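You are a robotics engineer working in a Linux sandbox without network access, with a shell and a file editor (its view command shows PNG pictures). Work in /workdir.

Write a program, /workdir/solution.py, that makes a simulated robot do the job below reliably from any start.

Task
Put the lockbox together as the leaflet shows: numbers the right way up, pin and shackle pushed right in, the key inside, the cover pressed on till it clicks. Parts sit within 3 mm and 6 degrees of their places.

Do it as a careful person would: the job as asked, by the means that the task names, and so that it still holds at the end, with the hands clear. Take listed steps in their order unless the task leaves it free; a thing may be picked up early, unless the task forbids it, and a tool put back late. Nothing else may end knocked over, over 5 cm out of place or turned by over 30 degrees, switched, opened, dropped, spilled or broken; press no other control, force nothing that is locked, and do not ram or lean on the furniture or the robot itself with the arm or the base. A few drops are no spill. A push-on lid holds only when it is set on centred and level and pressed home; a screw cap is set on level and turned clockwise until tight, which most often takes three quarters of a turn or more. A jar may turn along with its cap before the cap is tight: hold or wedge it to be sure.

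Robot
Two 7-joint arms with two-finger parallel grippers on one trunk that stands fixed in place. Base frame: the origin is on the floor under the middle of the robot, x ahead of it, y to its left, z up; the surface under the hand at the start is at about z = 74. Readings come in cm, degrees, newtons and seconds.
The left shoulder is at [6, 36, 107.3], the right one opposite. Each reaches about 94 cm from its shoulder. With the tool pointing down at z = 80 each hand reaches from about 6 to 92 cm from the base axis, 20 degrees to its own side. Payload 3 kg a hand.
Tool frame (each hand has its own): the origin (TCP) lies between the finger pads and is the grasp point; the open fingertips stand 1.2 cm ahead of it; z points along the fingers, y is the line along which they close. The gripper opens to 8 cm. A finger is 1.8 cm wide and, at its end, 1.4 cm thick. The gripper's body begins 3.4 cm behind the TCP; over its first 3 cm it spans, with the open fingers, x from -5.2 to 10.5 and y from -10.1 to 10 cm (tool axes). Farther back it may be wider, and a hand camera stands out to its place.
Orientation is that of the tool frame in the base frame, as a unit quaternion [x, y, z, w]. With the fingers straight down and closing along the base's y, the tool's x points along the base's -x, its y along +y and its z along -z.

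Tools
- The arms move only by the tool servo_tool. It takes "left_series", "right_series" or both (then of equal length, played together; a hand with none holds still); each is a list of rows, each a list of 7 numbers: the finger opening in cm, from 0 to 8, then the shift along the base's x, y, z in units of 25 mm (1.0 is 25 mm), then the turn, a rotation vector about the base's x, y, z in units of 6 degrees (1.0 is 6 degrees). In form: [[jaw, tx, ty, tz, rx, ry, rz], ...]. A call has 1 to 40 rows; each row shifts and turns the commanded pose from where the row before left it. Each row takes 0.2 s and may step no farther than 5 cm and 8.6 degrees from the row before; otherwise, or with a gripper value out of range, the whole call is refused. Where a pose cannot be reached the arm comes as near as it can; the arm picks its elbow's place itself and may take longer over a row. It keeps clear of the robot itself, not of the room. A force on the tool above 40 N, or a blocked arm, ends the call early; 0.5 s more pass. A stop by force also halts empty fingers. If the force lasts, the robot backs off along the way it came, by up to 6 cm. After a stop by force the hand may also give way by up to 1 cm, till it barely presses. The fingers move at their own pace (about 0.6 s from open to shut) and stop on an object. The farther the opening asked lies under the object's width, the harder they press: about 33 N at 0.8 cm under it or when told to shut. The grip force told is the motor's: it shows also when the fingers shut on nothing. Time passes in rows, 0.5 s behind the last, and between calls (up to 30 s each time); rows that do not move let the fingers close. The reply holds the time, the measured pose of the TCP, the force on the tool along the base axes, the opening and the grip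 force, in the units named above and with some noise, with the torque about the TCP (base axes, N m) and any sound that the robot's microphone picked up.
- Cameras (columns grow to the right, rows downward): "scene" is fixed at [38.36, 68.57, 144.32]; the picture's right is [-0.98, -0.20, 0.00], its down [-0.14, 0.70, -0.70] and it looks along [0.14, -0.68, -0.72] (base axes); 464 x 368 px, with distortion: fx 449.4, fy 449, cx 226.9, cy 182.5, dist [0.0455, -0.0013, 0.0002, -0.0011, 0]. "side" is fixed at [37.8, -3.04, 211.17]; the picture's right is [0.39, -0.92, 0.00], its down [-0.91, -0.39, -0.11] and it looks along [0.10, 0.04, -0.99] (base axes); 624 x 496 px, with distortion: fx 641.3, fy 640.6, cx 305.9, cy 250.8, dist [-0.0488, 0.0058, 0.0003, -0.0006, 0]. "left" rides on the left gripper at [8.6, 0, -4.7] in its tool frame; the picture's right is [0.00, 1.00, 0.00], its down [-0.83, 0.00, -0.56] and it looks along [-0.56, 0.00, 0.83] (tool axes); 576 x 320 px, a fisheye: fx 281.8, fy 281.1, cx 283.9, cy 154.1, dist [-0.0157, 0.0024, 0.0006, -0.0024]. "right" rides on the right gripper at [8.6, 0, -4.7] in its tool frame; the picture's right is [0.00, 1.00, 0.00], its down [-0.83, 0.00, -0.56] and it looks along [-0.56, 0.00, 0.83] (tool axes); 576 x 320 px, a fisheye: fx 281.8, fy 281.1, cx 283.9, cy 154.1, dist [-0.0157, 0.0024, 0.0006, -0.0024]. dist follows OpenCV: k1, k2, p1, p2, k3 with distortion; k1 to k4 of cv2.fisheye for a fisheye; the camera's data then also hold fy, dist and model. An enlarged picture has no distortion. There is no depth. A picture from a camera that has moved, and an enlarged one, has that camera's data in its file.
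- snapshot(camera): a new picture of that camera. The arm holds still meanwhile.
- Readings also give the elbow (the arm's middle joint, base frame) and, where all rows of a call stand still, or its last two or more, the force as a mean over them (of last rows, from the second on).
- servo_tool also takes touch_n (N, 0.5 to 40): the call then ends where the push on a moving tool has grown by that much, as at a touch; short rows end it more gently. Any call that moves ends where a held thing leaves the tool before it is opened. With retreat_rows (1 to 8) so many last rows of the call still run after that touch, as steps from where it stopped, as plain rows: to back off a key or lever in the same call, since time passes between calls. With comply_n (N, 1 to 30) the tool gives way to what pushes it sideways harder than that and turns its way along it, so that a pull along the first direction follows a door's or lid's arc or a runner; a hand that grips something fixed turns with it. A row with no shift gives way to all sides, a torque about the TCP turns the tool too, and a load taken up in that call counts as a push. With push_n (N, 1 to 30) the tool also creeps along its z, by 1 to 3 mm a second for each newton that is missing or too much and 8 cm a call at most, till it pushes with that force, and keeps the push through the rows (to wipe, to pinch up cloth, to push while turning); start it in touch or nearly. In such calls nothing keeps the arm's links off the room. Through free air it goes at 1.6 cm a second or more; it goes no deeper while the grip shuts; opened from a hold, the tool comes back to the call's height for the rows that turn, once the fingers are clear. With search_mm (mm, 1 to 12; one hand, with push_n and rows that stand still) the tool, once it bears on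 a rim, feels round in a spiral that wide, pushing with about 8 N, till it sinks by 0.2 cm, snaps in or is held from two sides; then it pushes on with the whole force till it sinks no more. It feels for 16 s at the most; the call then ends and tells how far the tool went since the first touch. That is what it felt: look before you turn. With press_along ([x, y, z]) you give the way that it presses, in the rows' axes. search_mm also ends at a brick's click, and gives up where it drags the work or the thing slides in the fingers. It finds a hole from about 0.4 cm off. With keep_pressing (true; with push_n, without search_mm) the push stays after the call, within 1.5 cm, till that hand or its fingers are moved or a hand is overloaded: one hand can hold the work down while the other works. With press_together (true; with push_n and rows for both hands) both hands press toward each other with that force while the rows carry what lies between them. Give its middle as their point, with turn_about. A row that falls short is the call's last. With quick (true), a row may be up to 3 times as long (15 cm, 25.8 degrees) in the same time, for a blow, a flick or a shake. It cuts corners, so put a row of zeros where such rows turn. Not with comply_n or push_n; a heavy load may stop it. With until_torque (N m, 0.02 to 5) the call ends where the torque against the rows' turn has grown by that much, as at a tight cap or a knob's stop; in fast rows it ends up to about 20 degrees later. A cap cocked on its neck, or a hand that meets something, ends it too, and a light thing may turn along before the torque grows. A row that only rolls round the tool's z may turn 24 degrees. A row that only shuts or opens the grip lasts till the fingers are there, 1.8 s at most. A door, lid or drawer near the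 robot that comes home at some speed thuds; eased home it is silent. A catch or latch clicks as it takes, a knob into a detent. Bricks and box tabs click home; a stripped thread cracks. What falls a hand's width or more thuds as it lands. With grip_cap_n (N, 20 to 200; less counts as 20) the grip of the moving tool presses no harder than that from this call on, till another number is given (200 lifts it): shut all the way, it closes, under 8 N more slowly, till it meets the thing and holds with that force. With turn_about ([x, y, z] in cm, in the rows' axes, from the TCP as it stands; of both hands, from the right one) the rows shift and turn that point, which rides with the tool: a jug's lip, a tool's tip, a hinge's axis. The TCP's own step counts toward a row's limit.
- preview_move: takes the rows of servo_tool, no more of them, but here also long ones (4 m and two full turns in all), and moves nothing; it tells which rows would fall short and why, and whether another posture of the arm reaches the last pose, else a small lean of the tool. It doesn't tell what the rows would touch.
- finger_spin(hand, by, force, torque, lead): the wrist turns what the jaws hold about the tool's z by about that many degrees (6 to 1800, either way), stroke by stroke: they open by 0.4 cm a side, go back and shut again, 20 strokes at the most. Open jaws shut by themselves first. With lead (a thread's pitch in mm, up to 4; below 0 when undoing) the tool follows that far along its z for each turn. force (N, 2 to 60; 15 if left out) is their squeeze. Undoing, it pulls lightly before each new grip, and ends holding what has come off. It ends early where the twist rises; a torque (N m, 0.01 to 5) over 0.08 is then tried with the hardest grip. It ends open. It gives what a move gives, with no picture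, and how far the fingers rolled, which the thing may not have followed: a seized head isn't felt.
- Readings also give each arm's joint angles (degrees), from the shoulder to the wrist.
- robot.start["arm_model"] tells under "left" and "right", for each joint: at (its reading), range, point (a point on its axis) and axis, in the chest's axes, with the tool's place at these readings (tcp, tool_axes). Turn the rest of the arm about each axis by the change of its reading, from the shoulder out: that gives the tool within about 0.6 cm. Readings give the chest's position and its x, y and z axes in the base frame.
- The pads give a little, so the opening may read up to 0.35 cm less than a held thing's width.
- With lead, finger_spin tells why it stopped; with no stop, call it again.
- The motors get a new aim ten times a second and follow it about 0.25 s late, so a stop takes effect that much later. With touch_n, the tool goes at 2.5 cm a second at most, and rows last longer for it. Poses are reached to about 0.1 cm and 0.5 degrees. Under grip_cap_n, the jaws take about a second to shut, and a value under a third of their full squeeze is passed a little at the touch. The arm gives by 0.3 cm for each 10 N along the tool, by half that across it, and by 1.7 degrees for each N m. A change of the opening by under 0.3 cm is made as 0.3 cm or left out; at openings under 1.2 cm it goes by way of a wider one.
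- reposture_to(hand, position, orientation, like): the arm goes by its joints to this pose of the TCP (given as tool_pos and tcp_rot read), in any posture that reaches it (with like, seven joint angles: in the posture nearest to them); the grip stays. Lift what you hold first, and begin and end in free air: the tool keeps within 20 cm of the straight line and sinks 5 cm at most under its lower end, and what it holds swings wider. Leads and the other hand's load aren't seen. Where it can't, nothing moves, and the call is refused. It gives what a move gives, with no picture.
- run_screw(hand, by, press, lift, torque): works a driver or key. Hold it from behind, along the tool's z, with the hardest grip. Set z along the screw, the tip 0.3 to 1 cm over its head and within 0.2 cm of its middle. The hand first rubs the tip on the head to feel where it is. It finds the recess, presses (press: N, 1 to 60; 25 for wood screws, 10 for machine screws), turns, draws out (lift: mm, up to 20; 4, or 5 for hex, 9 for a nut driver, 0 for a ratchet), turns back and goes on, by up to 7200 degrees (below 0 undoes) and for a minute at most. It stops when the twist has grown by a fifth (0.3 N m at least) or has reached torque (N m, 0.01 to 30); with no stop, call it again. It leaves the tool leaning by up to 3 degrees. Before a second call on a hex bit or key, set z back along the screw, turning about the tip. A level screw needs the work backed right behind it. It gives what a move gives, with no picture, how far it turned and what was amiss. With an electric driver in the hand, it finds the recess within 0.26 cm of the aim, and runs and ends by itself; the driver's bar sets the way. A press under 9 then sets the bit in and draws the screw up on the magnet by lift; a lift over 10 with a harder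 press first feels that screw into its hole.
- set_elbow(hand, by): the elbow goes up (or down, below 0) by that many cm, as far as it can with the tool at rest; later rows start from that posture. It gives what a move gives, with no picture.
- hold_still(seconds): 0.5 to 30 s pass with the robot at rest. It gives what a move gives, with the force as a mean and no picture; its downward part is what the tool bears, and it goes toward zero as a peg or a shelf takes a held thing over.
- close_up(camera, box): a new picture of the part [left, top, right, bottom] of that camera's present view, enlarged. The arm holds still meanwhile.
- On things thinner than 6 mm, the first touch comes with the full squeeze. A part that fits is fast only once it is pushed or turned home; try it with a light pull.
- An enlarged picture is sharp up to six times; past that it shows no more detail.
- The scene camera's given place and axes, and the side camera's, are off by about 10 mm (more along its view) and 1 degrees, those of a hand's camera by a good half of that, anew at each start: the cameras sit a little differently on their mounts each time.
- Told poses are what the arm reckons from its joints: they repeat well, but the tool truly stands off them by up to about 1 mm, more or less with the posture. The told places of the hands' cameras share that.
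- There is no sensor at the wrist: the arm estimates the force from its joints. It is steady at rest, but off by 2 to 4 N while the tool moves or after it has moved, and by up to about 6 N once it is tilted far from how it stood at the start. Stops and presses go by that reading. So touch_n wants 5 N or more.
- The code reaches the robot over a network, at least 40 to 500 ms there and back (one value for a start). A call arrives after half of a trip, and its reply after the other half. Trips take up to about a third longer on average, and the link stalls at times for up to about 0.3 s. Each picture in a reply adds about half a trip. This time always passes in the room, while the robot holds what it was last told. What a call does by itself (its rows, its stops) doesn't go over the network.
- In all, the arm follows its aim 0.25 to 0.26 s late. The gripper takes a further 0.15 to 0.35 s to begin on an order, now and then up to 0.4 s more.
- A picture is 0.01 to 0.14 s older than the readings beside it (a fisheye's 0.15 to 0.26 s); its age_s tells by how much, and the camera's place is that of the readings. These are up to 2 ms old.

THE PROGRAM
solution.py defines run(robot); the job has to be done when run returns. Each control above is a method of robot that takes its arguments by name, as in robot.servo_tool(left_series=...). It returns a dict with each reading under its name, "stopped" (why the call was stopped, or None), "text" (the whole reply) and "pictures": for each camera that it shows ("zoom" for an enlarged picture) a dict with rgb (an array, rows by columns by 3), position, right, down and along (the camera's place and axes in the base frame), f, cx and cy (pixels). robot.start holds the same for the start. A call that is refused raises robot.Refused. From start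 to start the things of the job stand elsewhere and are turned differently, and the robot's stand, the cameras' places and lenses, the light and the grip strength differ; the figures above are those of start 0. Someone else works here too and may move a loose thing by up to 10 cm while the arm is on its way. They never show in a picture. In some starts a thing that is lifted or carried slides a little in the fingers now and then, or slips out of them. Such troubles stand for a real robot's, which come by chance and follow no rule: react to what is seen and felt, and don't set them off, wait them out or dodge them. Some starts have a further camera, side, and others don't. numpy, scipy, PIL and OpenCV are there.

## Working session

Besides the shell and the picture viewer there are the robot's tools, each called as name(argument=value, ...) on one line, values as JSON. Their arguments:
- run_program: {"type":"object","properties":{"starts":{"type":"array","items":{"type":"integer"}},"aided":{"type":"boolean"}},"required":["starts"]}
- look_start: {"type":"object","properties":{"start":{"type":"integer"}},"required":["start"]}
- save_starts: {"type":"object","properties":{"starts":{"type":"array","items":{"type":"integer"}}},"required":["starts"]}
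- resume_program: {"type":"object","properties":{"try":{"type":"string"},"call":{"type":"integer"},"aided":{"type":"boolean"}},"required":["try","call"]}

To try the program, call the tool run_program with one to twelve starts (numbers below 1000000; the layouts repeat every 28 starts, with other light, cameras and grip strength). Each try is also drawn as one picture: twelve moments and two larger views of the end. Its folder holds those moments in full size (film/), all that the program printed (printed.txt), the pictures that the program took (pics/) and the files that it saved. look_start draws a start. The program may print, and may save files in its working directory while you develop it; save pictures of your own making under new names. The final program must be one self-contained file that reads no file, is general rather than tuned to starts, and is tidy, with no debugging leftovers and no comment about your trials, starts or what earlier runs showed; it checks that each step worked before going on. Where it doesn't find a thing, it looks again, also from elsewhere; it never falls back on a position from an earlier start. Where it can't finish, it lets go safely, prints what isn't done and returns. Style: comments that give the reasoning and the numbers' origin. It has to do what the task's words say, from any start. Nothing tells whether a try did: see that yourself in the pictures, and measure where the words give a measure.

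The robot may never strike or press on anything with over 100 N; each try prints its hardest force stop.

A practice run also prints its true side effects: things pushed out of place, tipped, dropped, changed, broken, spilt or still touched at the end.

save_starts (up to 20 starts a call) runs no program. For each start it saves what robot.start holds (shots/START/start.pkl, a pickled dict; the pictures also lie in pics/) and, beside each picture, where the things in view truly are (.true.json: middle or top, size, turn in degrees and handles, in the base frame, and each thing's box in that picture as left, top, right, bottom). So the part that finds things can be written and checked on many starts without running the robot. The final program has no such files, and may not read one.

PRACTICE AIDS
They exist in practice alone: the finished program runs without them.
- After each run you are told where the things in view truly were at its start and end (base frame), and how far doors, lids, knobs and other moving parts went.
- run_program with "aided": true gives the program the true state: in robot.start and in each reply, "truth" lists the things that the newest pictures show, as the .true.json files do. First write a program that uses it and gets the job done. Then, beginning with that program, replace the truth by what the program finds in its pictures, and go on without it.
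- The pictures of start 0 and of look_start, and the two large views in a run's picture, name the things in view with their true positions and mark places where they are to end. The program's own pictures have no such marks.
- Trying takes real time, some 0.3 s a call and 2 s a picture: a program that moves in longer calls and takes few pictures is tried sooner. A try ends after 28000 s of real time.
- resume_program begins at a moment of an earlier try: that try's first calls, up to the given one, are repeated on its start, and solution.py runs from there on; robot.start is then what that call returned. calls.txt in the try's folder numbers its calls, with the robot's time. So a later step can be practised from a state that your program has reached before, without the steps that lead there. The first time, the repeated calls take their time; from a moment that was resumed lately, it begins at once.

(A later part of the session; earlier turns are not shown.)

```bash
cd /workdir; cat src/60_scene.py src/70_plan.py
```

```text
# ---------------------------------------------------------------------------
# The table: what lies where, and where there is room
# ---------------------------------------------------------------------------

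CELL, MAP_CORNER, MAP_SHAPE = 0.25, np.array([10.0, -70.0]), (440, 560)
WOOD_HEIGHT = 2.4  # of the highest block
LEAST_SCORE = 0.25  # of a candidate in an overview; true parts reach 0.3 to 0.9


def cells(points):
    index = np.clip(((points[..., :2] - MAP_CORNER) / CELL).astype(int), 0, np.subtract(MAP_SHAPE, 1))
    return index[..., 0], index[..., 1]


def footprint(T, low, high, margin=0.0):
    """The cells under a posed box."""
    outline = cv2.convexHull(np.int32(np.c_[cells(corners(T, low, high, margin))[::-1]]))
    return cv2.fillConvexPoly(np.zeros(MAP_SHAPE, np.uint8), outline, 1) > 0


def disc(radius):
    return cv2.getStructuringElement(cv2.MORPH_ELLIPSE, (2 * round(radius / CELL) + 1,) * 2)


@functools.cache
def body_points(part, spacing):
    """The cover counts as plate, handle and what hangs under it, the leaflet as a wedge."""
    if part is LEAFLET:
        points = level_grid(np.arange(-22, 22, spacing), np.arange(-0.7, 20, spacing), 0.0).reshape(-1, 3)
        points[:, 2] = np.minimum((points[:, 1] + 0.8) * math.tan(math.radians(LEAFLET_SLOPE)), 27.5)
        return points
    if part is COVER:
        return skin([(part.low, (3.9, 7.2, 0.35)), ((-1.7, -3.3, 0), (1.7, -2.0, 1.55))], spacing)
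    return skin([(part.low, part.high)], spacing)


class Thing:
    """A part where it is. Its rest is None once it has been put into the case."""

    def __init__(self, part, rest, T):
        self.part, self.rest, self.T = part, rest, T
        self.read = part is not WHEEL  # only a close look tells which way up a wheel's digits are

    def box(self):
        return self.T, self.part.low, self.part.high


class Scene:
    def __init__(self, views, leaflet, edge, table):
        self.table, self.things = table, []
        self.overviews = [Overview(view, table) for view in views]
        self.fixed = np.full(MAP_SHAPE, -np.inf)
        places = level_grid(*(low + CELL * (np.arange(n) + 0.5) for low, n in zip(MAP_CORNER, MAP_SHAPE)), table)
        self.top = carry(inverse(edge), places)[..., 0] > 0.5
        if leaflet is not None:
            self.stamp(self.fixed, LEAFLET, leaflet)
        for overview in self.overviews:
            view = overview.view
            under = view.on_level(np.moveaxis(np.indices(view.rgb.shape[:2])[::-1], 0, -1), table)
            overview.untaken &= self.top[cells(under)] & (abs(under[..., 1]) < 56)
            if leaflet is not None:
                overview.untaken &= ~silhouette(view, leaflet @ turn(X, LEAFLET_SLOPE), (-21.5, 0, -0.3), (21.5, 31, 0))
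        self.places = places
        self.bare = self.top & np.any([o.at(~o.tints["dark"] & ~o.tints["wood"], places) for o in self.overviews], 0)
        # A point inside a block is covered by wood, or by something dark, from wherever it is seen.
        inside = places + 0.9 * Z
        wood = np.any([o.at(o.tints["wood"] & o.untaken, inside) for o in self.overviews], 0)
        wood &= ~np.any([o.at(~o.tints["wood"] & ~o.tints["dark"], inside) for o in self.overviews], 0)
        self.wood = cv2.morphologyEx(np.uint8(wood), cv2.MORPH_CLOSE, disc(0.75)) > 0

    # --- finding

    def find(self, rests, count, doubted):
        """Adds the best candidates for a part. Those at doubted places have failed a closer look."""
        found, heights = [], self.heights()
        for rest in rests if count else ():
            for overview in self.overviews:
                for T, score, _ in overview.candidates(rest):
                    doubts = sum(np.linalg.norm(T[:2, 3] - place) < 1.5 for place in doubted)
                    # The slots in the wooden holder and the borders of dark things look much like wheels.
                    doubts += rest.part is WHEEL and heights[cells(T[:3, 3])] > self.table
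                    if score > LEAST_SCORE:
                        found.append((score * 0.6 ** doubts, Thing(rest.part, rest, T)))
        taken = []
        for _, thing in sorted(found, key=lambda candidate: -candidate[0]):
            if len(taken) < count and all(gap(thing.T, other.T)[0] > 1.6 for other in taken):
                taken.append(thing)
        for thing in taken:
            if thing.part is COVER:
                self.tilt_cover(thing)
            if thing.part is PIN and self.wood_round(thing.T @ shift(-1.5, 0, 0)) > 0.7:
                thing.rest, thing.T = PIN_IN_GROOVE, self.on_table(thing.T, PIN_IN_GROOVE)
            self.add(thing)

    def tilt_cover(self, cover):
        ends = corners(*cover.box())
        nearest = sorted(self.overviews, key=lambda o: (-o.at(o.usable, ends).sum(), gap(o.view.camera, cover.T)[0]))
        views, hands = [o.view for o in nearest[:2]], nearest[0].hand + nearest[1].hand
        cover.T = max((measure_cover(cover.T @ turn(Z, yaw), views, hands) for yaw in (0, 180)),
                      key=lambda found: found.score).T

    def wood_round(self, T):
        """The share of wood on a circle round a place."""
        return self.wood[cells(T[:3, 3] + 1.4 * ring(0, 1, 16).points[:, [1, 2, 0]])].mean()

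    def add(self, thing):
        self.things.append(thing)
        for overview in self.overviews:
            overview.untaken &= ~silhouette(overview.view, *thing.box(), 0.3)
        if thing.rest in (PIN_LYING, KEY_LYING, CASE_STANDING, None):
            self.wood &= ~footprint(*thing.box(), 1.0 if thing.T[2, 3] > self.table + 2 else 0.6)  # brass and red pass for wood
        if thing.part is not COVER:
            self.bare |= footprint(*thing.box(), 1.0) & self.top

    def of(self, part):
        return [thing for thing in self.things if thing.part is part and thing.rest]

    @property
    def case(self):
        return next(iter(self.of(CASE)), None)

    def along_with(self, thing):
        """A thing and all that moves when it does."""
        return [thing] + [other for other in self.things if thing.part is CASE and not other.rest]

    def put(self, thing, T):
        move = T @ inverse(thing.T)
        for other in self.along_with(thing):
            other.T = move @ other.T

    def covered(self, thing, without):
        """Whether the cover lies on a thing."""
        inner = carry(thing.T, 0.8 * body_points(thing.part, 0.5))
        return any(footprint(*cover.box())[cells(inner)].any() and cover.T[2, 3] > thing.T[2, 3]
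                   for cover in self.of(COVER) if cover is not thing and cover not in without)

    def on_table(self, T, rest):
        return shift(T[0, 3], T[1, 3], self.table) @ turn(Z, yaw_of(T)) @ rest.lift

    # --- room

    def stamp(self, heights, part, T):
        points = carry(T, body_points(part, 0.15))
        np.maximum.at(heights, cells(points), points[:, 2])

    def heights(self, without=(), margin=0.25, unpropped=None):
        """How high everything stands, widened by a margin, were some things and one's support away."""
        wood = self.wood
        if unpropped and unpropped.rest in (COVER_LYING, PIN_IN_GROOVE, SHACKLE_ON_BLOCK):
            # The pin's head stands out over the holder's edge; the other two lie on top of their blocks.
            low = (3.0, *PIN.low[1:]) if unpropped.part is PIN else unpropped.part.low
            wood = wood & ~footprint(unpropped.T, low, unpropped.part.high, 0.3 if unpropped.part is COVER else 2.5)
        heights = np.where(wood, np.maximum(self.fixed, self.table + WOOD_HEIGHT), self.fixed)
        for thing in self.things:
            if thing not in without:
                self.stamp(heights, thing.part, thing.T)
        return np.maximum(cv2.dilate(heights + margin, disc(margin)), self.table - 0.05)

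    def detours(self, carried, start, end):
        """Spots by way of which a load passes over fewer things than on the straight way, the best first,
        each with the share of the way that lies before it."""
        radius = np.linalg.norm(carried[0].part.high[:2]) + 1.5
        risk = np.float32(ndimage.distance_transform_edt(self.top & (self.heights(carried) < self.table)) * CELL < radius)
        if self.case not in carried:
            risk += 3 * footprint(*self.case.box(), radius)  # what falls into the case is the hardest to get back
        spots = np.r_[[(start + end) / 2], level_grid(range(30, 72, 3), range(-39, 40, 3), start[2]).reshape(-1, 3)]
        shares = np.linspace(0, 1, 40)[:, None, None]
        lengths = np.array([np.linalg.norm((spots - point)[:, :2], axis=1) for point in (start, end)])
        risks = np.array([risk[cells(point + shares * (spots - point))].mean(0) for point in (start, end)])
        cost = (lengths * (1 + 5 * risks)).sum(0)
        return [(spots[k], lengths[0, k] / lengths[:, k].sum()) for k in np.argsort(cost)[:4] if cost[k] < cost[0] - 3]

    def room(self, heights):
        """For each cell, how far the table is bare all round."""
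        return ndimage.distance_transform_edt(self.bare & ~self.wood & (heights < self.table)) * CELL


def clears(points, heights):
    return bool((points[:, 2] > heights[cells(points)]).all())


# ---------------------------------------------------------------------------
# Planning: which arm takes what, in which grip, and where it goes
# ---------------------------------------------------------------------------

HOVER = 8.0  # from this far above a grip the camera has the part in the middle of its picture
ELBOW_ROOM = 3.0  # left round what is set down: a finger and its way to open


@dataclass(frozen=True, eq=False)
class Grip:
    G: np.ndarray  # the tool's pose in the part's frame
    width: float  # of the part between the pads
    opening: float
    cost: float  # 0 if the part can go into the case in this grip


def grips(at, yaws, width, opening, cost=0):
    """Upright grips with the TCP at `at`, and leaning ones whose fingertips come just as far down."""
    for yaw in yaws:
        for lean in (0, 12, -12, 24, -24, 36, -36):
            rise = TIP * (math.cos(math.radians(lean)) - 1) + 0.9 * abs(math.sin(math.radians(lean)))
            yield Grip(at @ hand_pose((0, 0, rise), yaw, lean), width, opening, cost + abs(lean) / 12)


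def over_pin(x):
    """Upright over a point of a pin that lies on its head and its tip, the fingertips just off the table."""
    return shift(x, 0, 0) @ turn(Y, 3.3) @ shift(0, 0, TIP + 0.09 - carry(PIN_LYING.lift, x * X)[2])


GRIPS = {
    # Over its centre of mass, or beside the pin's head once that is in the way.
    CASE: [*grips(shift(0, 0.3, -1.2), (90, -90), 7.8, 8.0), *grips(shift(0, 2.2, -1.2), (90, -90), 7.8, 8.0, 2.5)],
    # Between the case's other wheels there is room for the fingers only on a wheel's rim.
    WHEEL: [*grips(shift(0, 0, 0.65), (0, 180), 3.0, 4.0), *grips(shift(0, 0, 0.65), (90, -90), 1.2, 2.2, 1)],
    # Pin and shackle go in with the camera on the case's side, where it sees both. The pin's head
    # is taken so far out that the fingers clear the case when it is home.
    PIN: [*grips(over_pin(4.15), (0,), 1.2, 2.4), *grips(over_pin(4.15), (180,), 1.2, 2.4, 1),
          *grips(over_pin(0), (0, 180), 0.46, 1.6, 3), *grips(over_pin(-2), (0, 180), 0.46, 1.6, 4)],
    SHACKLE: [*grips(shift(0, 1.2, 0.9), (90,), 5.1, 6.3), *grips(shift(0, 1.2, 0.9), (-90,), 5.1, 6.3, 1),
              *grips(shift(0, -0.5, 0.9), (90, -90), 5.1, 6.3, 1), *grips(shift(0, -2.2, 0.9), (90, -90), 5.1, 6.3, 2)],
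    KEY: [*grips(shift(-1.56, 0, 1.15), (0, 180), 2.5, 3.6)],
    COVER: [*grips(shift(0, -2.67, 1.75), (0, 180), 1.25, 3.0)],
}
ON_TABLE = {rest.part: rest for rest in
            (CASE_STANDING, WHEEL_STANDING, PIN_LYING, SHACKLE_LYING, KEY_LYING, COVER_ON_TABLE)}


@dataclass(frozen=True, eq=False)
class Step:
    name: str
    part: Part
    home: np.ndarray  # the part's pose in the finished case
    over: tuple  # from there to where it is clear of the case's top
    feelers: tuple  # if it is stopped, it is tried this far off, in turn: about as far as its place takes it from
    way: np.ndarray = None  # from home to where a part that is pushed in from the side starts

    def at(self, C, offset=(0, 0, 0)):
        return C @ pose(offset) @ self.home

    def station(self, C, G):
        """Where the part is held while it and the case are measured: beside the case, where it stands
        out against the table. The camera is then over the case, or leans so as to see it."""
        if self.way is None:
            beside = -np.sign(G[0, 0]) * (CASE.high[0] + self.part.high[0] + 1.1)
            return self.at(C, self.over + (beside - self.home[0, 3]) * X)
        return self.at(C, self.way + self.over) @ G @ turn(Y, 30) @ inverse(G)


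# In the leaflet's order. Pin and shackle start with their tips 0.5 cm before the wall.
STEPS = [*(Step(f"wheel {k + 1}", WHEEL, pose(AXLE + x * X), (0, 0, 3.9), (0.18 * X,)) for k, x in enumerate(CRADLES)),
         Step("pin", PIN, pose(AXLE + 0.85 * X), (0, 0, 4.5), (0.18 * Z, 0.18 * Y, 0.35 * Z), 8.1 * X),
         Step("shackle", SHACKLE, shift(0, 8.5, -1.82), (0, 0, 4.5), (0.18 * Z, 0.18 * X, 0.35 * Z), 3.95 * Y),
         Step("key", KEY, shift(0, -5.1, -1.25), (0, 0, 3.2), ()),
         Step("cover", COVER, np.eye(4), (0, 0, 3.3), (0.12 * X, 0.12 * Y))]


def in_place(step, C, view, screens, done):
    return True


def find_in_case(step, C, view, screens):
    """The pose of a step's part at its place in the case or on its way there, or None if it isn't seen."""
    part, T = ON_TABLE[step.part].looks, step.at(C)
    screens = [*screens, *((C, *wall) for wall in WALLS)]
    if step.way is not None:
        T = measure_slide(part, T, view, C[:3, :3] @ unit(step.way), np.arange(-0.2, max(step.way) - 1, 0.05), screens).T
    else:
        T = measure(part, T, view, 0.45, 12, screens).T
    return T, contrast(part, T, view, screens)


# place: where the thing is to be set down on the table, or None if it goes into the case.
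Move = namedtuple("Move", "cost thing arm grip place")


def has_room(arm, T, opening, heights, for_fingers=None):
    """Whether a hand can come down to a pose."""
    return (arm.comfortable(T) and arm.comfortable(raised(T, HOVER)) and clears(carry(T, HAND_POINTS), heights)
            and clears(carry(T, finger_points(opening)), heights if for_fingers is None else for_fingers))


def cheapest(moves):
    return min(moves, key=lambda move: move.cost, default=None)


class Planner:
    """Finds the next move for the steps that are left. It moves nothing."""

    def __init__(self, arms, scene, steps, mishaps):
        self.arms, self.scene, self.steps, self.mishaps = arms, scene, steps, mishaps
        # By the time of a step, the parts of the earlier ones no longer lie about.
        self.spaces, gone = {}, scene.along_with(scene.case)
        for step in steps:
            gone = gone + scene.of(step.part)
            self.spaces[step] = scene.heights(gone)

    def cost(self, arm, T):
        """An arm likes a pose in the middle of its reach, and none at which something went wrong."""
        gaps = [gap(T, where) for who, where in self.mishaps if who is arm]
        return abs(arm.stretch(T) - 45) / 50 + 1.5 * sum(distance < 1.5 and angle < 8 for distance, angle in gaps)

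    def picks(self, thing, without=()):
        if self.scene.covered(thing, without):
            return []
        heights, beside = self.scene.heights(without), self.scene.heights([thing, *without], unpropped=thing)
        return [Move(grip.cost + self.cost(arm, thing.T @ grip.G), thing, arm, grip, None)
                for arm in self.arms for grip in GRIPS[thing.part]
                if has_room(arm, thing.T @ grip.G, grip.opening, heights, beside)]

    def fitters(self, step, C):
        """The arms and grips with which a step can be done on a case at C."""
        heights = self.spaces[step]
        poses = [step.at(C)] if step.way is None else [step.at(C, step.way * s) for s in (1, 0, 0.5, 0.25, 0.75)]
        if not all(self.scene.top[cells(T[:3, 3])] and clears(carry(T, body_points(step.part, 0.5)), heights)
                   for T in poses):
            return []
        return [(arm, grip) for arm in self.arms for grip in GRIPS[step.part] if not grip.cost
                and all(has_room(arm, T @ grip.G, grip.opening, heights) for T in [*poses, step.station(C, grip.G)])]

    def site_cost(self, C, picks):
        """How many parts would have to change grips for a case at C; None if a step can't be done there."""
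        cost = 0
        for step in sorted(self.steps, key=lambda step: step.way is None):
            fitters = self.fitters(step, C)
            if not fitters or (step.way is not None and self.crowds(step, C)):
                return None
            cost += sum(not any((move.arm, move.grip) in fitters for move in moves)
                        for thing, moves in picks.items() if thing.part is step.part) / (3 if step.part is WHEEL else 1)
        return cost

    def crowds(self, step, C):
        """Whether what this step leaves standing out of the case would be too near to a later part."""
        taken = footprint(step.at(C), step.part.low, step.part.high, ELBOW_ROOM - 0.5)
        return any(taken[cells(carry(thing.T, grip.G[:3, 3]))] for later in self.steps[self.steps.index(step) + 1:]
                   for thing in self.scene.of(later.part) for grip in GRIPS[later.part][:1])

    def places(self, thing, near):
        """Poses on bare table with room all round, the nearest first; the ways into the case stay free."""
        scene, rest = self.scene, ON_TABLE[thing.part]
        heights = scene.heights(scene.along_with(thing))
        for step in self.steps:
            if step.way is not None and thing.part is not CASE:
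                heights[footprint(step.at(scene.case.T, step.way), step.part.low, step.part.high)] = np.inf
        room = scene.room(heights)
        outline = np.concatenate([carry(inverse(thing.T) @ other.T, body_points(other.part, 1.0))
                                  for other in scene.along_with(thing)])
        spots = level_grid(range(30, 72, 2), range(-40, 41, 2), scene.table).reshape(-1, 3)
        turns = [turn(Z, yaw_of(thing.T) + yaw) @ rest.lift for yaw in sorted(range(-180, 180, 15), key=abs)]
        for spot in sorted(spots, key=lambda spot: np.linalg.norm(spot[:2] - near)):
            if room[cells(spot)] > ELBOW_ROOM:
                for T in (pose(spot) @ turned for turned in turns):
                    if room[cells(carry(T, outline))].min() > ELBOW_ROOM:
                        yield T

    def relocation(self, thing, near, judge=lambda T: 0):
        """The best way to set a thing down elsewhere; judge gives a place's cost, or None if it won't do."""
        picks, moves = sorted(self.picks(thing), key=lambda move: move.cost), []
        heights = self.scene.heights(self.scene.along_with(thing))
        for T in self.places(thing, near) if picks else ():
            cost = judge(T)
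            pick = None if cost is None else next(
                (m for m in picks if has_room(m.arm, T @ m.grip.G, m.grip.opening, heights)), None)
            if pick:
                cost += self.cost(pick.arm, T @ pick.grip.G) + np.linalg.norm(T[:2, 3] - near) / 20
                moves.append(pick._replace(cost=pick.cost + cost, place=T))
                if len(moves) == 60:
                    break
        return cheapest(moves)

    def clearing(self, thing):
        """A way to move a neighbour that keeps the fingers from a thing."""
        for other in sorted(self.scene.things, key=lambda other: gap(other.T, thing.T)[0]):
            if other.rest and other is not thing and self.picks(thing, self.scene.along_with(other)):
                move = self.case_move() if other.part is CASE else self.aside(other)
                if move:
                    return move
        return None

    def aside(self, thing):
        """A way to set a thing down well clear of where it is."""
        taken = footprint(*thing.box(), ELBOW_ROOM)
        return self.relocation(thing, np.array([45.0, thing.T[1, 3]]), lambda T: (
            None if taken[cells(carry(T, body_points(thing.part, 1.0)))].any() else 0))

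    def free_picks(self):
        """How each loose thing could be taken, were the case and the other wheels out of the way."""
        return {thing: self.picks(thing, self.scene.along_with(self.scene.case) + self.scene.of(WHEEL))
                for thing in self.scene.things if thing.rest}

    def case_move(self):
        picks = self.free_picks()
        # Both arms work well in front of the robot's middle.
        return self.relocation(self.scene.case, np.array([44.0, 0.0]), lambda C: self.site_cost(C, picks))

    def next_move(self):
        case, step = self.scene.case, self.steps[0]
        if self.site_cost(case.T, {}) is None:
            return self.case_move() or self.clearing(case)
        if self.steps == STEPS:
            # Moving the empty case once may save several parts a change of grip.
            move = self.case_move()
            if move and move.cost + 0.5 < self.site_cost(case.T, self.free_picks()):
                return move
        things, fitters = self.scene.of(step.part), self.fitters(step, case.T)
        direct = cheapest(move._replace(cost=move.cost + self.cost(move.arm, step.at(case.T) @ move.grip.G))
                          for thing in things for move in self.picks(thing) if (move.arm, move.grip) in fitters)
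        if direct and direct.cost < 3:
            return direct
        for thing in things:
            heights = self.scene.heights([thing])
            move = self.relocation(thing, np.array([48.0, (thing.T[1, 3] + case.T[1, 3]) / 2]), lambda T: min(
                (self.cost(arm, T @ grip.G) for arm, grip in fitters
                 if has_room(arm, T @ grip.G, grip.opening, heights)), default=None))
            if move:
                return move
        return direct or next(filter(None, map(self.clearing, things)), None)
```

```bash
cd /workdir; cat src/80_job.py; cat dbg.py
```

```text
# ---------------------------------------------------------------------------
# The job
# ---------------------------------------------------------------------------

TABLE = 74.0  # about; it is felt before anything is measured
TOUCH = 6.0  # N; the force reading alone wanders by up to 4 N
SEEN = 0.45  # least share of a part's edges that a close look has to find
MOST_MOVES = 45  # the job takes about ten


class Job:
    def __init__(self, robot):
        self.arms = [Arm(robot, "left"), Arm(robot, "right")]
        self.table, self.felt = TABLE, False
        self.scene, self.surveys = None, 0
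        self.done = []  # steps that were seen to have worked
        self.doubted = []  # places at which a close look didn't find what an overview had shown
        self.mishaps = []  # arms and their poses at which something went wrong
        self.move, self.G = None, None  # what is in a hand, and how

    def todo(self):
        return [step for step in STEPS if step not in self.done]

    # --- getting about

    def travel(self, arm, goal):
        for other in self.arms:
            if other is not arm and gap(other.T, other.standby)[0] > 1:
                self.cross(other, other.standby)
        self.cross(arm, goal)

    def cross(self, arm, goal):
        """Up, across and down, as low as everything on the way allows."""
        points, carried = np.r_[HAND_POINTS, finger_points(arm.jaw)], []
        if self.move and self.move.arm is arm:
            carried = self.scene.along_with(self.move.thing)
            self.scene.put(self.move.thing, arm.T @ inverse(self.G))
            points = np.r_[points, *(carry(inverse(arm.T) @ t.T, body_points(t.part, 1.0)) for t in carried)]
        heights = self.scene.heights(carried, 1.0) if self.scene else np.full(MAP_SHAPE, self.table)
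        for bends in self.routes(arm, goal, carried):
            # The lowest level clears the case, wherever someone may have pushed it.
            for level in (4.5, 6, 9, 16, 29):
                way = [raised(T, max(0, self.table + level - carry(T, points)[:, 2].min()))
                       for T in (arm.T, *bends, goal)]
                if all(clears(carry(T, points), heights) for a, b in zip(way, way[1:]) for T in arm.path(a, b, 2.0)):
                    if arm.reaches(*way, goal):
                        return arm.go(*way, goal, step=2.0 if carried else 4.0)
                    break
        self.mishaps.append((arm, goal))
        raise Trouble(f"the {arm.name} hand finds no way")

    def routes(self, arm, goal, carried):
        """Lists of poses to go by. A load keeps over bare table where it can: it does no harm there if it falls."""
        if carried:
            start, end = (T @ inverse(self.G) for T in (arm.T, goal))
            for spot, share in self.scene.detours(carried, start[:3, 3], end[:3, 3]):
                poses = arm.path(arm.T, goal, 1.0)
                T = poses[min(int(share * len(poses)), len(poses) - 1)]
                T = shift(*(spot - (T @ inverse(self.G))[:3, 3])[:2], 0) @ T
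                if arm.comfortable(T):
                    yield [T]
        yield []
        # In the middle of its reach an arm has room to turn, away from the leaflet and from the trunk.
        for x in (50, 42):
            yield [shift(x - T[0, 3], 0, 0) @ T for T in (arm.T, goal)]
            yield [shift(x - T[0, 3], 20 * arm.side - T[1, 3], 0) @ T for T in (arm.T, goal)]

    def lower(self, arm, goal, slack, step=0.3):
        """Comes down to a pose, feeling its way, and tells whether it got to within slack of it."""
        stopped = arm.move(goal, step=step, touch_n=TOUCH)
        if self.move and arm.width < self.move.grip.width - 0.3:
            raise Trouble(f"the {self.move.thing.part.name} has slipped ({stopped})")
        return arm.T[2, 3] - goal[2, 3] < slack

    # --- surveying

    def prepare(self):
        for arm in self.arms:
            # The pads need a plain background, and another place gives them another one.
            for place in (arm.standby, shift(8, -12 * arm.side, -4) @ arm.standby):
                if arm.calibration < 0.5:
                    self.travel(arm, place)
                    arm.calibrate()

    def overview(self, arm, x, y, pitch):
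        """A wide picture with the camera 38 cm above the table."""
        arm.jaw = 8.0
        T = hand_pose((x, y, 0), 0, pitch)
        self.travel(arm, raised(T, self.table + 38 - (T @ arm.mount)[2, 3]))
        return arm.look_in((124, 0, 444, 300))

    def survey(self):
        """Maps the table, each time from somewhat other places."""
        left, right = self.arms
        aside = (0, 5, -5)[self.surveys % 3]
        self.surveys += 1
        views = [self.overview(left, 36, 28 + aside, 30), self.overview(left, 58, 28 + aside, 15),
                 self.overview(left, 58, aside, 15), self.overview(left, 36, aside, 30)]
        ahead = self.overview(left, 38, 5, -20)
        views += [self.overview(right, 36, aside - 28, 30), self.overview(right, 58, aside - 28, 15)]

        def scene():
            leaflet = find_leaflet(ahead, self.table)
            return Scene(views, leaflet.T if leaflet.score > 0.4 else None,
                         find_near_edge(views[3], self.table), self.table)

        self.scene = scene()
        if not self.felt:
            self.feel_table(right)
            self.scene = scene()
        self.scene.find([CASE_STANDING], 1, self.doubted)
        if self.scene.case:
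            for step in self.done:
                self.scene.add(Thing(step.part, None, step.at(self.scene.case.T)))
            for part, rests in RESTS.items():
                self.scene.find(rests, sum(step.part is part for step in self.todo()), self.doubted)

    def feel_table(self, arm):
        room = self.scene.room(self.scene.heights())
        spots = level_grid(range(36, 60), range(-30, 5), self.table).reshape(-1, 3)
        T = hand_pose(spots[room[cells(spots)].argmax()] + TIP * Z, 0)
        arm.jaw = 2.0
        self.travel(arm, raised(T, 3))
        if arm.move(raised(T, -3), step=0.12, touch_n=TOUCH):
            self.table = arm.T[2, 3] - TIP
        self.felt = True
        arm.go(raised(arm.T, HOVER))

    # --- measuring

    def locate(self, arm, thing, radius, screens=()):
        """Measures a thing from where the hand is. Someone may have moved it since it was last seen."""
        view, screens = arm.look(corners(*thing.box(), radius + 0.4)), [*arm.fingers(), *screens]
        if thing.part is COVER:
            found = measure_cover(thing.T, [view], screens)
        else:
            found = measure(thing.rest.looks, self.scene.on_table(thing.T, thing.rest), view, radius,
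                            radius * (16 if thing.part is WHEEL else 7), screens)
        if found.score < SEEN:
            self.doubted.append(thing.T[:2, 3])
            raise Trouble(f"the {thing.part.name} isn't where it was seen")
        if not thing.read:
            thing.read = True
            found = found if digits_upright(view, found.T) > 0 else Fit(found.T @ turn(Z, 180), found.score)
        self.scene.put(thing, found.T)

    def locate_case(self, arm):
        part = self.move.thing.part
        held = arm.T @ inverse(self.G), part.low, (*part.high[:2], 0.35) if part is COVER else part.high
        self.locate(arm, self.scene.case, 0.75, [held])
        return self.scene.case.T

    def check_hold(self, arm):
        """Measures how the part sits in the fingers; it may have slid between the pads."""
        part, grip = self.move.thing.part, self.move.grip
        if abs(arm.width - grip.width) > 0.3:
            raise Trouble(f"the {part.name} has slipped")
        view = arm.look(corners(arm.T @ inverse(self.G), part.low, part.high, 1.0))
        found = measure_held(part, arm.T @ inverse(self.G), view, arm.fingers())
        if found.score < SEEN:
            raise Trouble(f"the {part.name} isn't in the fingers as it was taken")
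        self.G = inverse(found.T) @ arm.T
        distance, angle = gap(self.G, grip.G)
        if distance > 0.9 or angle > 9:
            raise Trouble(f"the {part.name} has slid far in the fingers")
        # One camera judges the height of a thin part less well than the table did that it was taken from.
        ends = corners(np.eye(4), part.low, part.high)
        if part in (PIN, SHACKLE) and abs(carry(inverse(self.G), ends) - carry(inverse(grip.G), ends)).max() < 0.22:
            self.G = grip.G

    # --- taking and setting down

    def approach(self, move):
        hover = raised(move.thing.T @ move.grip.G, HOVER)
        move.arm.jaw = move.grip.opening
        distance, angle = gap(move.arm.T, hover)
        if distance > 1.5 or angle > 10 or abs(move.arm.width - move.arm.jaw) > 0.2 or not move.thing.read:
            self.travel(move.arm, hover)
            self.locate(move.arm, move.thing, 1.05)

    def take(self, move):
        arm, thing, grip = move.arm, move.thing, move.grip
        self.approach(move)
        # A last look with the fingertips just above the part, where the camera errs least.
        arm.go(raised(thing.T @ grip.G, 3.2), step=2.0)
        self.locate(arm, thing, 0.3)
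        goal = thing.T @ grip.G
        arm.go(raised(goal, 3.1), step=0.5)
        if not self.lower(arm, goal, 0.25, 0.4):
            self.mishaps.append((arm, goal))
            raise Trouble(f"the fingers were stopped on their way to the {thing.part.name}")
        arm.set_jaw(grip.width - 1 if grip.width > 1.5 else 0)  # 0.8 cm under its width gives the full squeeze
        if abs(arm.width - grip.width) > 0.3:
            self.mishaps.append((arm, goal))
            arm.set_jaw(grip.opening)
            raise Trouble(f"the fingers didn't close on the {thing.part.name} as they should")
        # The pads centre the part, but its height in them is what the hand had reached.
        self.G = inverse(thing.T) @ raised(goal, arm.T[2, 3] - goal[2, 3])
        self.move, self.origin = move._replace(grip=replace(grip, G=self.G)), thing.T
        arm.go(raised(arm.T, 2.5), step=0.7)

    def set_down(self, place):
        arm, thing = self.move.arm, self.move.thing
        self.travel(arm, raised(place @ self.G, 5))
        if not self.lower(arm, raised(place @ self.G, -0.3 if thing.part is COVER else -0.05), 0.8):
            raise Trouble(f"something is in the way of the {thing.part.name}")
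        self.scene.put(thing, place)
        self.let_go(self.move.grip.opening)

    def let_go(self, opening):
        arm = self.move.arm
        arm.set_jaw(opening)
        self.move = None
        arm.go(raised(arm.T, 3.2), step=0.6)

    # --- the steps

    def install(self, step):
        arm, thing = self.move.arm, self.move.thing
        for off in [np.zeros(3), *(sign * feeler for feeler in step.feelers for sign in (1, -1))]:
            # Part and case are measured from one pose, so that the camera's errors mostly cancel.
            self.travel(arm, step.station(self.scene.case.T, self.G) @ self.G)
            self.check_hold(arm)
            C = self.locate_case(arm) @ pose(off)
            if self.put_in(arm, step, C) if step.way is None else self.push_in(arm, step, C):
                break
        else:
            raise Trouble(f"the {step.name} doesn't go in")
        thing.rest, thing.T = None, step.at(self.scene.case.T)
        self.done.append(step)
        self.review(arm)
        if step not in self.done:
            raise Trouble(f"the {step.name} isn't in its place")

    def put_in(self, arm, step, C):
        home, over = step.at(C) @ self.G, step.at(C, step.over) @ self.G
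        arm.go(over, step=1.5)
        if step.part is WHEEL:
            # The compartment leaves the fingers no room to open wider.
            placed, opening = self.lower(arm, raised(home, 0.05), 0.3), 3.3
        elif step.part is KEY:
            # The fingers don't fit into the pocket, so the key falls its last 1.4 cm.
            placed, opening = self.lower(arm, raised(home, 1.45), 0.3), 3.2
        else:
            placed, opening = self.lower(arm, raised(home, 0.2), 0.25) and self.press_on(arm), 3.0
        if placed:
            self.let_go(opening)
        else:
            arm.go(over, step=0.6)
        return placed

    def push_in(self, arm, step, C):
        start = step.at(C, step.way) @ self.G
        arm.go(raised(start, 3), step=1.5)
        if not self.lower(arm, start, 0.3, 0.5):
            return False
        arm.go(start, step=0.3)
        if self.slide_home(arm, step):
            self.let_go(self.move.grip.opening)
            return True
        out = C[:3, :3] @ unit(step.way)
        arm.go(pose(out * ((start - arm.T)[:3, 3] @ out + 0.3)) @ arm.T, step=0.4)
        return False

    def slide_home(self, arm, step):
        """Pushes in strokes. The case slides at about 5 N, too little to feel, so it is watched instead:
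        it has to stay put until the part is home, and then go along with it."""
        case = self.scene.case
        out = case.T[:3, :3] @ unit(step.way)

        def depth():
            return (arm.T @ inverse(self.G) - step.at(case.T))[:3, 3] @ out

        for stroke in (1.7, 2.2, 2.2, 3, 3):
            last = depth() < stroke
            before, stroke = depth(), depth() + 0.4 if last else stroke
            arm.move(pose(-out * stroke) @ arm.T, step=0.2, touch_n=15)
            view = arm.look(corners(*case.box(), 1.0))
            slid = measure_slide(CASE, case.T, view, -out, np.arange(-0.3, stroke + 0.3, 0.05), arm.fingers())
            if slid.score < 0.3:
                return False
            self.scene.put(case, slid.T)
            if last or depth() > before - stroke + 0.5:
                return depth() < 0.35
        return False

    def press_on(self, arm):
        # The catches take at about 18 N; the robot stops by itself at 40 N.
        for force in (22, 10):
            arm.move(raised(arm.T, -1.3), step=0.1, touch_n=force)
            if "snap" in arm.reply["text"]:
                arm.move(raised(arm.T, 0.1), step=0.1)
                return True
        return False

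    def review(self, first):
        """Looks into the case from above, and takes back the steps whose parts are not in their places."""
        case = self.scene.case
        poses = [(arm, arm.aimed(carry(case.T, Y), 21, yaw_of(case.T) + yaw, pitch))
                 for arm in sorted(self.arms, key=lambda arm: arm is not first)
                 for pitch in (28, 14, 0) for yaw in (0, 180, 90, -90)]
        heights = self.scene.heights(margin=1.0)
        arm, T = next(((arm, T) for arm, T in poses if has_room(arm, T, 8.0, heights)), poses[0])
        arm.jaw = 8.0
        self.travel(arm, T)
        view = arm.look(corners(case.T, (-4.5, -8, 0), (6, 13.5, 0)))
        self.done = [step for step in self.done if in_place(step, case.T, view, arm.fingers(), self.done)]

    # --- all of it

    def advance(self):
        step = self.todo()[0]
        if not self.scene.case or not self.scene.of(step.part):
            return self.look_for(step)
        move = Planner(self.arms, self.scene, self.todo(), self.mishaps).next_move()
        if not move:
            raise Trouble(f"there is no way to get at the {step.name}")
        if not move.thing.read:
            return self.approach(move)
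        self.take(move)
        if move.place is None:
            return self.install(step)
        self.set_down(move.place)
        move.thing.rest = ON_TABLE[move.thing.part]

    def look_for(self, step):
        """Looks again from elsewhere, and then under the cover."""
        self.survey()
        if self.scene.case and not self.scene.of(step.part):
            for cover in self.scene.of(COVER):
                move = Planner(self.arms, self.scene, self.todo(), self.mishaps).aside(cover)
                if move:
                    self.take(move)
                    self.set_down(move.place)
                    self.survey()

    def withdraw(self):
        """Puts back what is still held, and lifts the hands clear."""
        if self.move and self.move.arm.width > 0.2:
            try:
                self.set_down(self.origin)
            except Trouble:
                if self.move:
                    self.let_go(self.move.grip.opening)
        self.move = None
        for arm in self.arms:
            arm.move(raised(arm.T, max(0.0, self.table + 10 - arm.T[2, 3])), step=0.8)

    def work(self):
        fresh = False
        for _ in range(MOST_MOVES):
            try:
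                if not fresh:
                    self.prepare()
                    self.survey()
                    fresh = True
                if not self.todo():
                    break
                self.advance()
            except Trouble as trouble:
                print(f"{trouble}; looking again")
                fresh = False
                self.withdraw()
        for arm in self.arms:
            with contextlib.suppress(Trouble):
                self.cross(arm, arm.standby)


def run(robot):
    job = Job(robot)
    job.work()
    print("not done: " + ", ".join(step.name for step in job.todo()) if job.todo() else "the lockbox is together")


# ===== development hooks =====
import pickle as _pk, time as _tm, traceback as _tb
np.set_printoptions(suppress=True,precision=2,linewidth=220)
MOST_MOVES=19
_LOG=[];_J=[];_ST={'n':0,'job':None,'pic':0}
class _Robot:
    def __init__(s,r): s._r=r;s.start=r.start;s.Refused=r.Refused
    def __getattr__(s,k):
        f=getattr(s._r,k)
        def g(**kw):
            _ST['n']+=1;r=f(**kw)
            if k=='close_up': _ST['pic']+=1
            if r.get('truth'): _ST['truth']=r['truth']
            if k=='servo_tool':
                h=[l for l in r['text'].split('\n') if l.startswith('heard')]
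                if r['stopped'] or h: _p('   stop',(r['stopped'] or '')[:90],h)
            if k=='servo_tool' and 'short' in r['text']: _p('   short',r['text'][:160].replace('\n',' '))
            if 'clock' in r: _ST['t']=r['clock']
            if k=='servo_tool':
                h='left' if 'left_series' in kw else 'right';_J.append((_ST['n'],h,r[h+'_tool_pos'],r[h+'_joint angles']))
            if k=='preview_move' and 'fall short' in r['text']: _p('   preview',r['text'][:200].replace('\n',' '))
            return r
        return g
def _p(*a):
  with open('dbg.txt','a') as f: print('[%d] %.0fs'%(_ST['n'],_ST.get('t',0)),*a,file=f)
_print=print
def print(*a,file=None):
    if file is None: _p('!!',*a);_print(*[str(x)[:70] if 'Traceback' not in str(x) else str(x)[-600:] for x in a])
    else: _print(*a,file=file)
def _note(name,view,items,screens=()):
    im=view.rgb[:,:,::-1].copy()
    for k,(m,T) in enumerate(items):
        for q in trace(m,T,view,screens).pixels:
            if abs(q).max()<5000: cv2.circle(im,tuple(np.round(q*16).astype(int)),10,[(0,0,255),(0,255,0),(255,255,0)][k%3],-1,cv2.LINE_AA,4)
    cv2.putText(im,'%d %s'%(_ST['n'],name),(4,16),0,.55,(0,255,255),1)
    cv2.imwrite('n%03d_%s.jpg'%(_ST['n'],name.split()[0]),im,[1,80])
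_look_in=Arm.look_in
def _li(s,box):
    v=_look_in(s,box);v.no=_ST['pic'];v.corr=(s.T,s.mount);return v
Arm.look_in=_li
def _rec(kind,view,**kw): _LOG.append(dict(kind=kind,no=view.no,call=_ST['n'],corr=view.corr,**kw))
_measure,_mc,_mh,_ms=measure,measure_cover,measure_held,measure_slide
def measure(part,T,view,radius,angle,screens=()):
    f=_measure(part,T,view,radius,angle,screens);_p('  measure',part.name,'%.2f'%f.score,as_six(inverse(T)@f.T)[[0,1,2,5]])
    _note('%s %.2f'%(part.name,f.score),view,[(part.edges,f.T)],screens);_rec('measure',view,part=part.name,T=T,out=f.T,score=f.score,screens=screens);return f
def measure_cover(T,views,screens=()):
    f=_mc(T,views,screens)
    if len(views)==1:
        _p('  measure cover %.2f'%f.score,as_six(inverse(T)@f.T));_note('cover %.2f'%f.score,views[0],[(COVER.edges,f.T)],screens);_rec('cover',views[0],T=T,out=f.T,score=f.score,screens=screens)
    return f
def measure_held(part,T,view,screens):
    f=_mh(part,T,view,screens);_p('  held',part.name,'%.2f'%f.score,as_six(inverse(view.tool)@f.T@inverse(T)@view.tool))
    _note('held %.2f'%f.score,view,[(part.edges,f.T)],screens);_rec('held',view,part=part.name,T=T,out=f.T,score=f.score,screens=screens);return f
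def measure_slide(part,T,view,way,distances,screens):
    f=_ms(part,T,view,way,distances,screens);_p('  slide %.2f'%f.score,'%.2f'%((f.T-T)[:3,3]@way))
    _note('slide %.2f'%f.score,view,[(part.edges,f.T)],screens);_rec('slide',view,T=T,out=f.T,score=f.score,screens=screens,way=way);return f
def _wrap(cls,name,after=None,before=None):
    f=getattr(cls,name)
    def g(s,*a,**k):
        if before: before(s,*a,**k)
        r=f(s,*a,**k)
        if after: after(s,r,*a,**k)
        return r
    setattr(cls,name,g)
def _desc(m):
    return 'none' if not m else '%s at %s %d, %s arm, cost %.1f (grip %d lean %d) %s'%(m.thing.part.name,m.thing.T[:2,3].round(1),yaw_of(m.thing.T),m.arm.name,m.cost,m.grip.cost,np.linalg.norm(lean_and_yaw(m.thing.T@m.grip.G)[0]),'' if m.place is None else '-> %s %d'%(m.place[:2,3],yaw_of(m.place)))
_wrap(Planner,'next_move',lambda s,r:_p('PLAN',s.steps[0].name,':',_desc(r)))
_wrap(Arm,'calibrate',lambda s,r:_p('cal',s.name,'%.2f'%s.calibration,as_six(inverse(s.told_mount)@s.mount)))
_wrap(Job,'feel_table',lambda s,r,a:_p('table %.3f'%s.table,a.force))
def _map(job,*a):
    sc=job.scene;_p('SURVEY',*['%s(%.1f %.1f %d)'%(t.part.name,*t.T[:2,3],yaw_of(t.T)) for t in sc.things if t.rest])
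    h=sc.heights();im=np.zeros(MAP_SHAPE+(3,),np.uint8);im[sc.bare]=(200,200,200);k=h>job.table
    im[k]=cv2.applyColorMap(np.uint8(np.clip((h-74)*30,0,255)),cv2.COLORMAP_JET)[k];cv2.imwrite('map%03d.png'%_ST['n'],np.ascontiguousarray(im[::-1,::-1]))
    _LOG.append(dict(kind='survey',call=_ST['n'],views=[(o.view.no,o.view.corr) for o in sc.overviews],table=job.table,done=[STEPS.index(s) for s in job.done],things=[(t.part.name,t.T) for t in sc.things]))
_wrap(Job,'survey',_map)
_wrap(Job,'take',lambda s,r,m:_p('  taken, width',m.arm.width))
_wrap(Job,'lower',lambda s,r,arm,goal,*a:_p('  lowered',(arm.T-goal)[:3,3],arm.force))
_wrap(Job,'slide_home',lambda s,r,arm,step:_p('  slide_home',r,as_six(inverse(step.at(s.scene.case.T))@arm.T@inverse(s.G)),arm.force))
_du=digits_upright
def digits_upright(view,W):
    r=_du(view,W);_p('  digits %.2f'%r);return r
def _rev(job,r,first):
    _p('REVIEW done:',len(job.done))
_ip=in_place
def in_place(step,C,view,screens,done):
    r=_ip(step,C,view,screens,done);_rec('review',view,step=STEPS.index(step),C=C,ok=r,screens=screens,done=[STEPS.index(s) for s in done])
    if step is done[-1]: _note('review',view,[(CASE.edges,C)],screens)
    return r
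_wrap(Job,'review',_rev)
_run=run
def run(robot):
    t=_tm.time()
    try: _run(_Robot(robot))
    except Exception: print(_tb.format_exc())
    _pk.dump(_LOG,open('log.pkl','wb'));_pk.dump(_J,open('joints.pkl','wb'));_p('real %.0fs pics %d'%(_tm.time()-t,_ST['pic']))
```

```bash
cd /workdir; cat t2.py dev.py show.sh ed.py mont.py p1.py s3.py
```

```text
from dev import *
def logs(run):
    L=pickle.load(open(f'runs/{run}/log.pkl','rb'));P=sorted(glob.glob(f'runs/{run}/pics/*_zoom.json'),key=lambda f:int(f.split('/')[-1].split('_')[0]))
    def view(no,corr):
        f=P[no-1];p=json.load(open(f));p['rgb']=cv2.imread(f[:-4]+'png')[:,:,::-1].copy();return View(p,*corr) if isinstance(corr,tuple) else oldview(p,corr)
    return L,view
import glob,pickle,sys,cv2,numpy as np
np.set_printoptions(suppress=True,linewidth=200,precision=3)
for _f in sorted(glob.glob('/workdir/src/[0-8]*.py')): exec(compile(open(_f).read(),_f,'exec'))
from mont import mont
MOUNT = shift(8.58, 0, -4.765) @ turn(Y, -34.2) @ turn(Z, 90)
def oldview(p,corr=np.eye(4)):
    u,_,vt=np.linalg.svd(np.array([p['right'],p['down'],p['along']]).T);told=pose(p['position'],u@vt)
    v=View(p,told@inverse(MOUNT),MOUNT@corr);v.told=told;return v
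from lay import truth
def draw(view,items,gain=1.0,screens=()):
    im=np.clip(view.rgb[:,:,::-1].astype(float)*gain,0,255).astype(np.uint8).copy()
    for k,(model,T) in enumerate(items):
        for q in trace(model,T,view,screens).pixels:
            if abs(q).max()<5000: cv2.circle(im,tuple(np.round(q*16).astype(int)),10,[(0,0,255),(0,255,0),(255,255,0),(255,0,255)][k%4],-1,cv2.LINE_AA,4)
    return im
def load(run):
    log,things=pickle.load(open(f'/workdir/runs/{run}/log.pkl','rb'))
    out=[]
    for n,p,w,h in log:
        p=dict(p);p['rgb']=cv2.imdecode(p['rgb'],1);out.append((n,p,w,h))
    return out,things
from scipy.optimize import least_squares
def tru(t,z=None):
    c=np.array(t['centre'],float)
    if z is not None:c[2]=z
    return pose(c)@turn(Z,t['yaw'])
def dimfit(make,d0,groups,spread,channel='grey',reaches=(8,5,3,3),dw=None,verbose=True,screens=()):
    """make(d,k)->model for view k ; groups: list of [T,views]; refines d and T"""
    d=np.array(d0,float);dw=np.ones(len(d))*2 if dw is None else np.array(dw,float);spread=np.array(spread,float)
    T0=[g[0] for g in groups]
    for r in reaches:
        n=len(d);H=np.diag(dw**2)*1.0;b=-H@(d-d0);parts=[];allm=[]
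        for gi,g in enumerate(groups):
            T,views=g[:2];J=[];M=[];W=[]
            for v in views:
                t=trace(make(d,v),T,v,());o,sl,ins=find_edges(v,channel,t,r);ok=ins&(sl>.012)
                cols=[]
                for k in range(n+6):
                    e=np.zeros(n+6);e[k]=1e-4
                    ed=make(d+e[:n],v)(carry(inverse(T),v.eye))
                    if len(ed.points)!=len(t.points): cols.append(np.zeros(len(o)));continue
                    cols.append(((v.project(carry(T@as_pose(e[n:]),ed.points))-t.pixels)*t.normals).sum(1)/1e-4)
                J.append(np.array(cols).T[ok]);M.append(o[ok]);W.append(np.minimum(sl[ok]/.036,1))
            J=np.concatenate(J);M=np.concatenate(M);W=np.concatenate(W)/(1+(M/(r/3))**2)**2/4
            A=J.T@(J*W[:,None]);c=J.T@(M*W);S=np.diag(1/spread**2);A[n:,n:]+=S;c[n:]-=S@as_six(inverse(T0[gi])@T)
            K=A[:n,n:]@np.linalg.inv(A[n:,n:]);H+=A[:n,:n]-K@A[n:,:n];b+=c[:n]-K@c[n:];parts.append((A,c));allm.append(M)
        dd=np.linalg.solve(H,b);d=d+dd
        for g,(A,c) in zip(groups,parts): g[0]=g[0]@as_pose(np.linalg.solve(A[n:,n:],c[n:]-A[n:,:n]@dd))
        if verbose: print(r,'d',d,'med',np.median(abs(np.concatenate(allm))).round(2))
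    return d
RUNS=['009_start0','009_start1']+['010_start%d'%i for i in range(2,14)]
def groups(name,runs=RUNS):
    cal=pickle.load(open('/workdir/v/cal.pkl','rb'));out=[]
    for r in runs:
        log,th=load(r)
        for t in th:
            if t['name']!=name: continue
            C=np.array(t['centre']);vs=[]
            for n,p,w,h in log:
                if n==name:
                    v=oldview(p,cal[r,h]);v.run=r
                    if np.linalg.norm(carry(inverse(v.told),C)[:2])<2.5: vs.append(v)
            if vs: out.append([tru(t),vs,t,r])
    return out
def crop(im,view,T,rad):
    c=view.project(T[:3,3]);r=rad*view.f/np.linalg.norm(view.eye-T[:3,3]);k=200/r
    return cv2.warpAffine(im,np.array([[k,0,200-k*c[0]],[0,k,200-k*c[1]]]),(400,400),flags=cv2.INTER_CUBIC)
import json
def pic(run,n,corr=np.eye(4)):
    p=json.load(open(f'/workdir/runs/{run}/pics/{n}_zoom.json'));p['rgb']=cv2.imread(f'/workdir/runs/{run}/pics/{n}_zoom.png')[:,:,::-1].copy();return oldview(p,corr)
#!/bin/bash
# show.sh run [from to]
awk -F'[][]' -v a=${2:-0} -v b=${3:-99999} '$2>=a && $2<=b' runs/$1/dbg.txt | grep -v "${X:-measure \|lowered\|digits\|taken\|force on the tool changed\|slide [01]\|REVIEW}" | sed 's/; the commanded pose.*//; s/; another posture.*/ (other posture)/; s/(1 is at the shoulder)//; s/hand would fall short: row[^(]*//' | cut -c1-${W:-150}
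def sub(f,a,b):
    f=f if '/' in f or f.endswith('.py') else __import__('glob').glob('/workdir/src/%s*.py'%f)[0]
    s=open(f).read();assert s.count(a)==1,(f,s.count(a),a);open(f,'w').write(s.replace(a,b))
def span(f,a,b,new):
    f=f if '/' in f or f.endswith('.py') else __import__('glob').glob('/workdir/src/%s*.py'%f)[0]
    s=open(f).read();assert s.count(a)==1,(f,s.count(a),a);i=s.index(a);j=len(s) if b is None else s.index(b,i);open(f,'w').write(s[:i]+new+s[j:])
import sys,cv2,numpy as np
def mont(files,out,n=3,size=None):
    ims=[cv2.imread(f) if isinstance(f,str) else f for f in files]
    if size: ims=[cv2.resize(i,None,fx=size/i.shape[1],fy=size/i.shape[1],interpolation=cv2.INTER_AREA if size<i.shape[1] else cv2.INTER_CUBIC) for i in ims]
    H=max(i.shape[0] for i in ims);W=max(i.shape[1] for i in ims)
    n=min(n,len(ims))
    M=np.zeros((H*((len(ims)+n-1)//n),W*n,3),np.uint8)
    for k,i in enumerate(ims): M[k//n*H:k//n*H+i.shape[0],k%n*W:k%n*W+i.shape[1]]=i
    cv2.imwrite(out,M)
if __name__=='__main__':
    mont(sys.argv[4:],sys.argv[1],int(sys.argv[2]),int(sys.argv[3]))
from dev import *
import time,types
def fake(s):
    th=truth(s);sc=Scene.__new__(Scene);sc.table=74.;sc.things=[];sc.overviews=[]
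    sc.fixed=np.full(MAP_SHAPE,-np.inf);sc.wood=np.zeros(MAP_SHAPE,bool)
    sc.top=np.zeros(MAP_SHAPE,bool);sc.top[int((EDGE.get(s%14,25)-10)/.25):]=True;sc.bare=sc.top.copy()
    for t in th:
        n=t['name'];c=t['centre'];T=tru(t);sz=np.array(t['size'])
        if n=='leaflet': sc.stamp(sc.fixed,LEAFLET,shift(c[0],c[1],74)@turn(Z,t['yaw'])@shift(0,-9.65,0))
        elif 'block' in n or 'holder' in n: sc.wood|=footprint(T,-sz/2,sz/2)
        elif 'cover' in n: sc.things.append(Thing(COVER,COVER_LYING,T))
        else:
            rest={'lockbox case':CASE_STANDING,'number wheel':WHEEL_STANDING,'axle pin':PIN_IN_GROOVE if c[2]>75 else PIN_LYING,'steel shackle':SHACKLE_ON_BLOCK,'door key':KEY_LYING}[n]
            sc.things.append(Thing(rest.part,rest,sc.on_table(T,rest)))
    return sc
EDGE=dict(enumerate([23,23,18,28,18,33,23,23,28,23,18,23,28,18]))
def desc(m):
    l,y=lean_and_yaw(m.grip.G)
    return '%s:%s%s%s'%(m.thing.part.name[:3],m.arm.name[0].upper(),'' if not m.grip.cost else '(c%d)'%m.grip.cost,'' if m.place is None else '->(%d,%d,%d)'%(*m.place[:2,3],yaw_of(m.place)))
if __name__=='__main__':
  for s in range(int(sys.argv[1]),28,int(sys.argv[2])):
    rb=types.SimpleNamespace(start=pickle.load(open('shots/%d/start.pkl'%s,'rb')));arms=[Arm(rb,'left'),Arm(rb,'right')]
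    sc=fake(s);steps=list(STEPS);out=[];t0=time.time();c0=sc.case.T
    for k in range(16):
        if not steps: break
        if not sc.of(steps[0].part): out.append('no '+steps[0].name);steps.pop(0);continue
        m=Planner(arms,sc,steps,[]).next_move()
        if not m: out.append('STUCK '+steps[0].name);break
        out.append(desc(m))
        if m.place is None: m.thing.rest=None;m.thing.T=steps.pop(0).at(sc.case.T)
        else: m.thing.rest=ON_TABLE[m.thing.part];sc.put(m.thing,m.place)
    print(s,'%.0fs (%d,%d,%d)'%(time.time()-t0,*c0[:2,3],yaw_of(c0)),*out,flush=True)
from s1 import *
import time
NAMES={'case':'lockbox case','cover':'lockbox cover','wheel':'number wheel','pin':'axle pin','shackle':'steel shackle','key':'door key','leaflet':'leaflet'}
def err(part,T,th):
    t=min((t for t in th if t['name']==NAMES[part.name]),key=lambda t:np.linalg.norm(np.array(t['centre'])[:2]-T[:2,3]))
    e=(yaw_of(T)-t['yaw']+180)%360-180
    if part is WHEEL: e=(e+90)%180-90
    return np.linalg.norm(np.array(t['centre'])[:2]-T[:2,3]),T[2,3]-t['centre'][2],e
def picture(sc):
    h=sc.heights();im=np.zeros(MAP_SHAPE+(3,),np.uint8);im[sc.bare]=(200,200,200);k=h>74
    im[k]=cv2.applyColorMap(np.uint8(np.clip((h-74)*30,0,255)),cv2.COLORMAP_JET)[k];return np.ascontiguousarray(im[::-1,::-1][60:,40:-40])
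if __name__=='__main__':
  ims=[]
  for r in RUNS[int(sys.argv[1])::int(sys.argv[2])]:
    vs,th=survey(r);t0=time.time()
    f=find_leaflet(vs[3],74);e=find_near_edge(vs[4],74)
    sc=Scene([vs[i] for i in(1,2,4,5,7,8)],f.T,e,74.)
    for rests,n in(([CASE_STANDING],1),([COVER_LYING],1),([KEY_LYING],1),([PIN_LYING],1),([SHACKLE_ON_BLOCK],1),([WHEEL_STANDING],3)): sc.find(rests,n,[])
    print(r[4:],'%.0fs edge %.1f %.0f'%(time.time()-t0,e[0,3],yaw_of(e)),*['%s %.1f %.1f %d|'%(t.part.name[:3],*err(t.part,t.T,th)) for t in sc.things],flush=True)
    cv2.imwrite('v/map_%s.png'%r,picture(sc))
```

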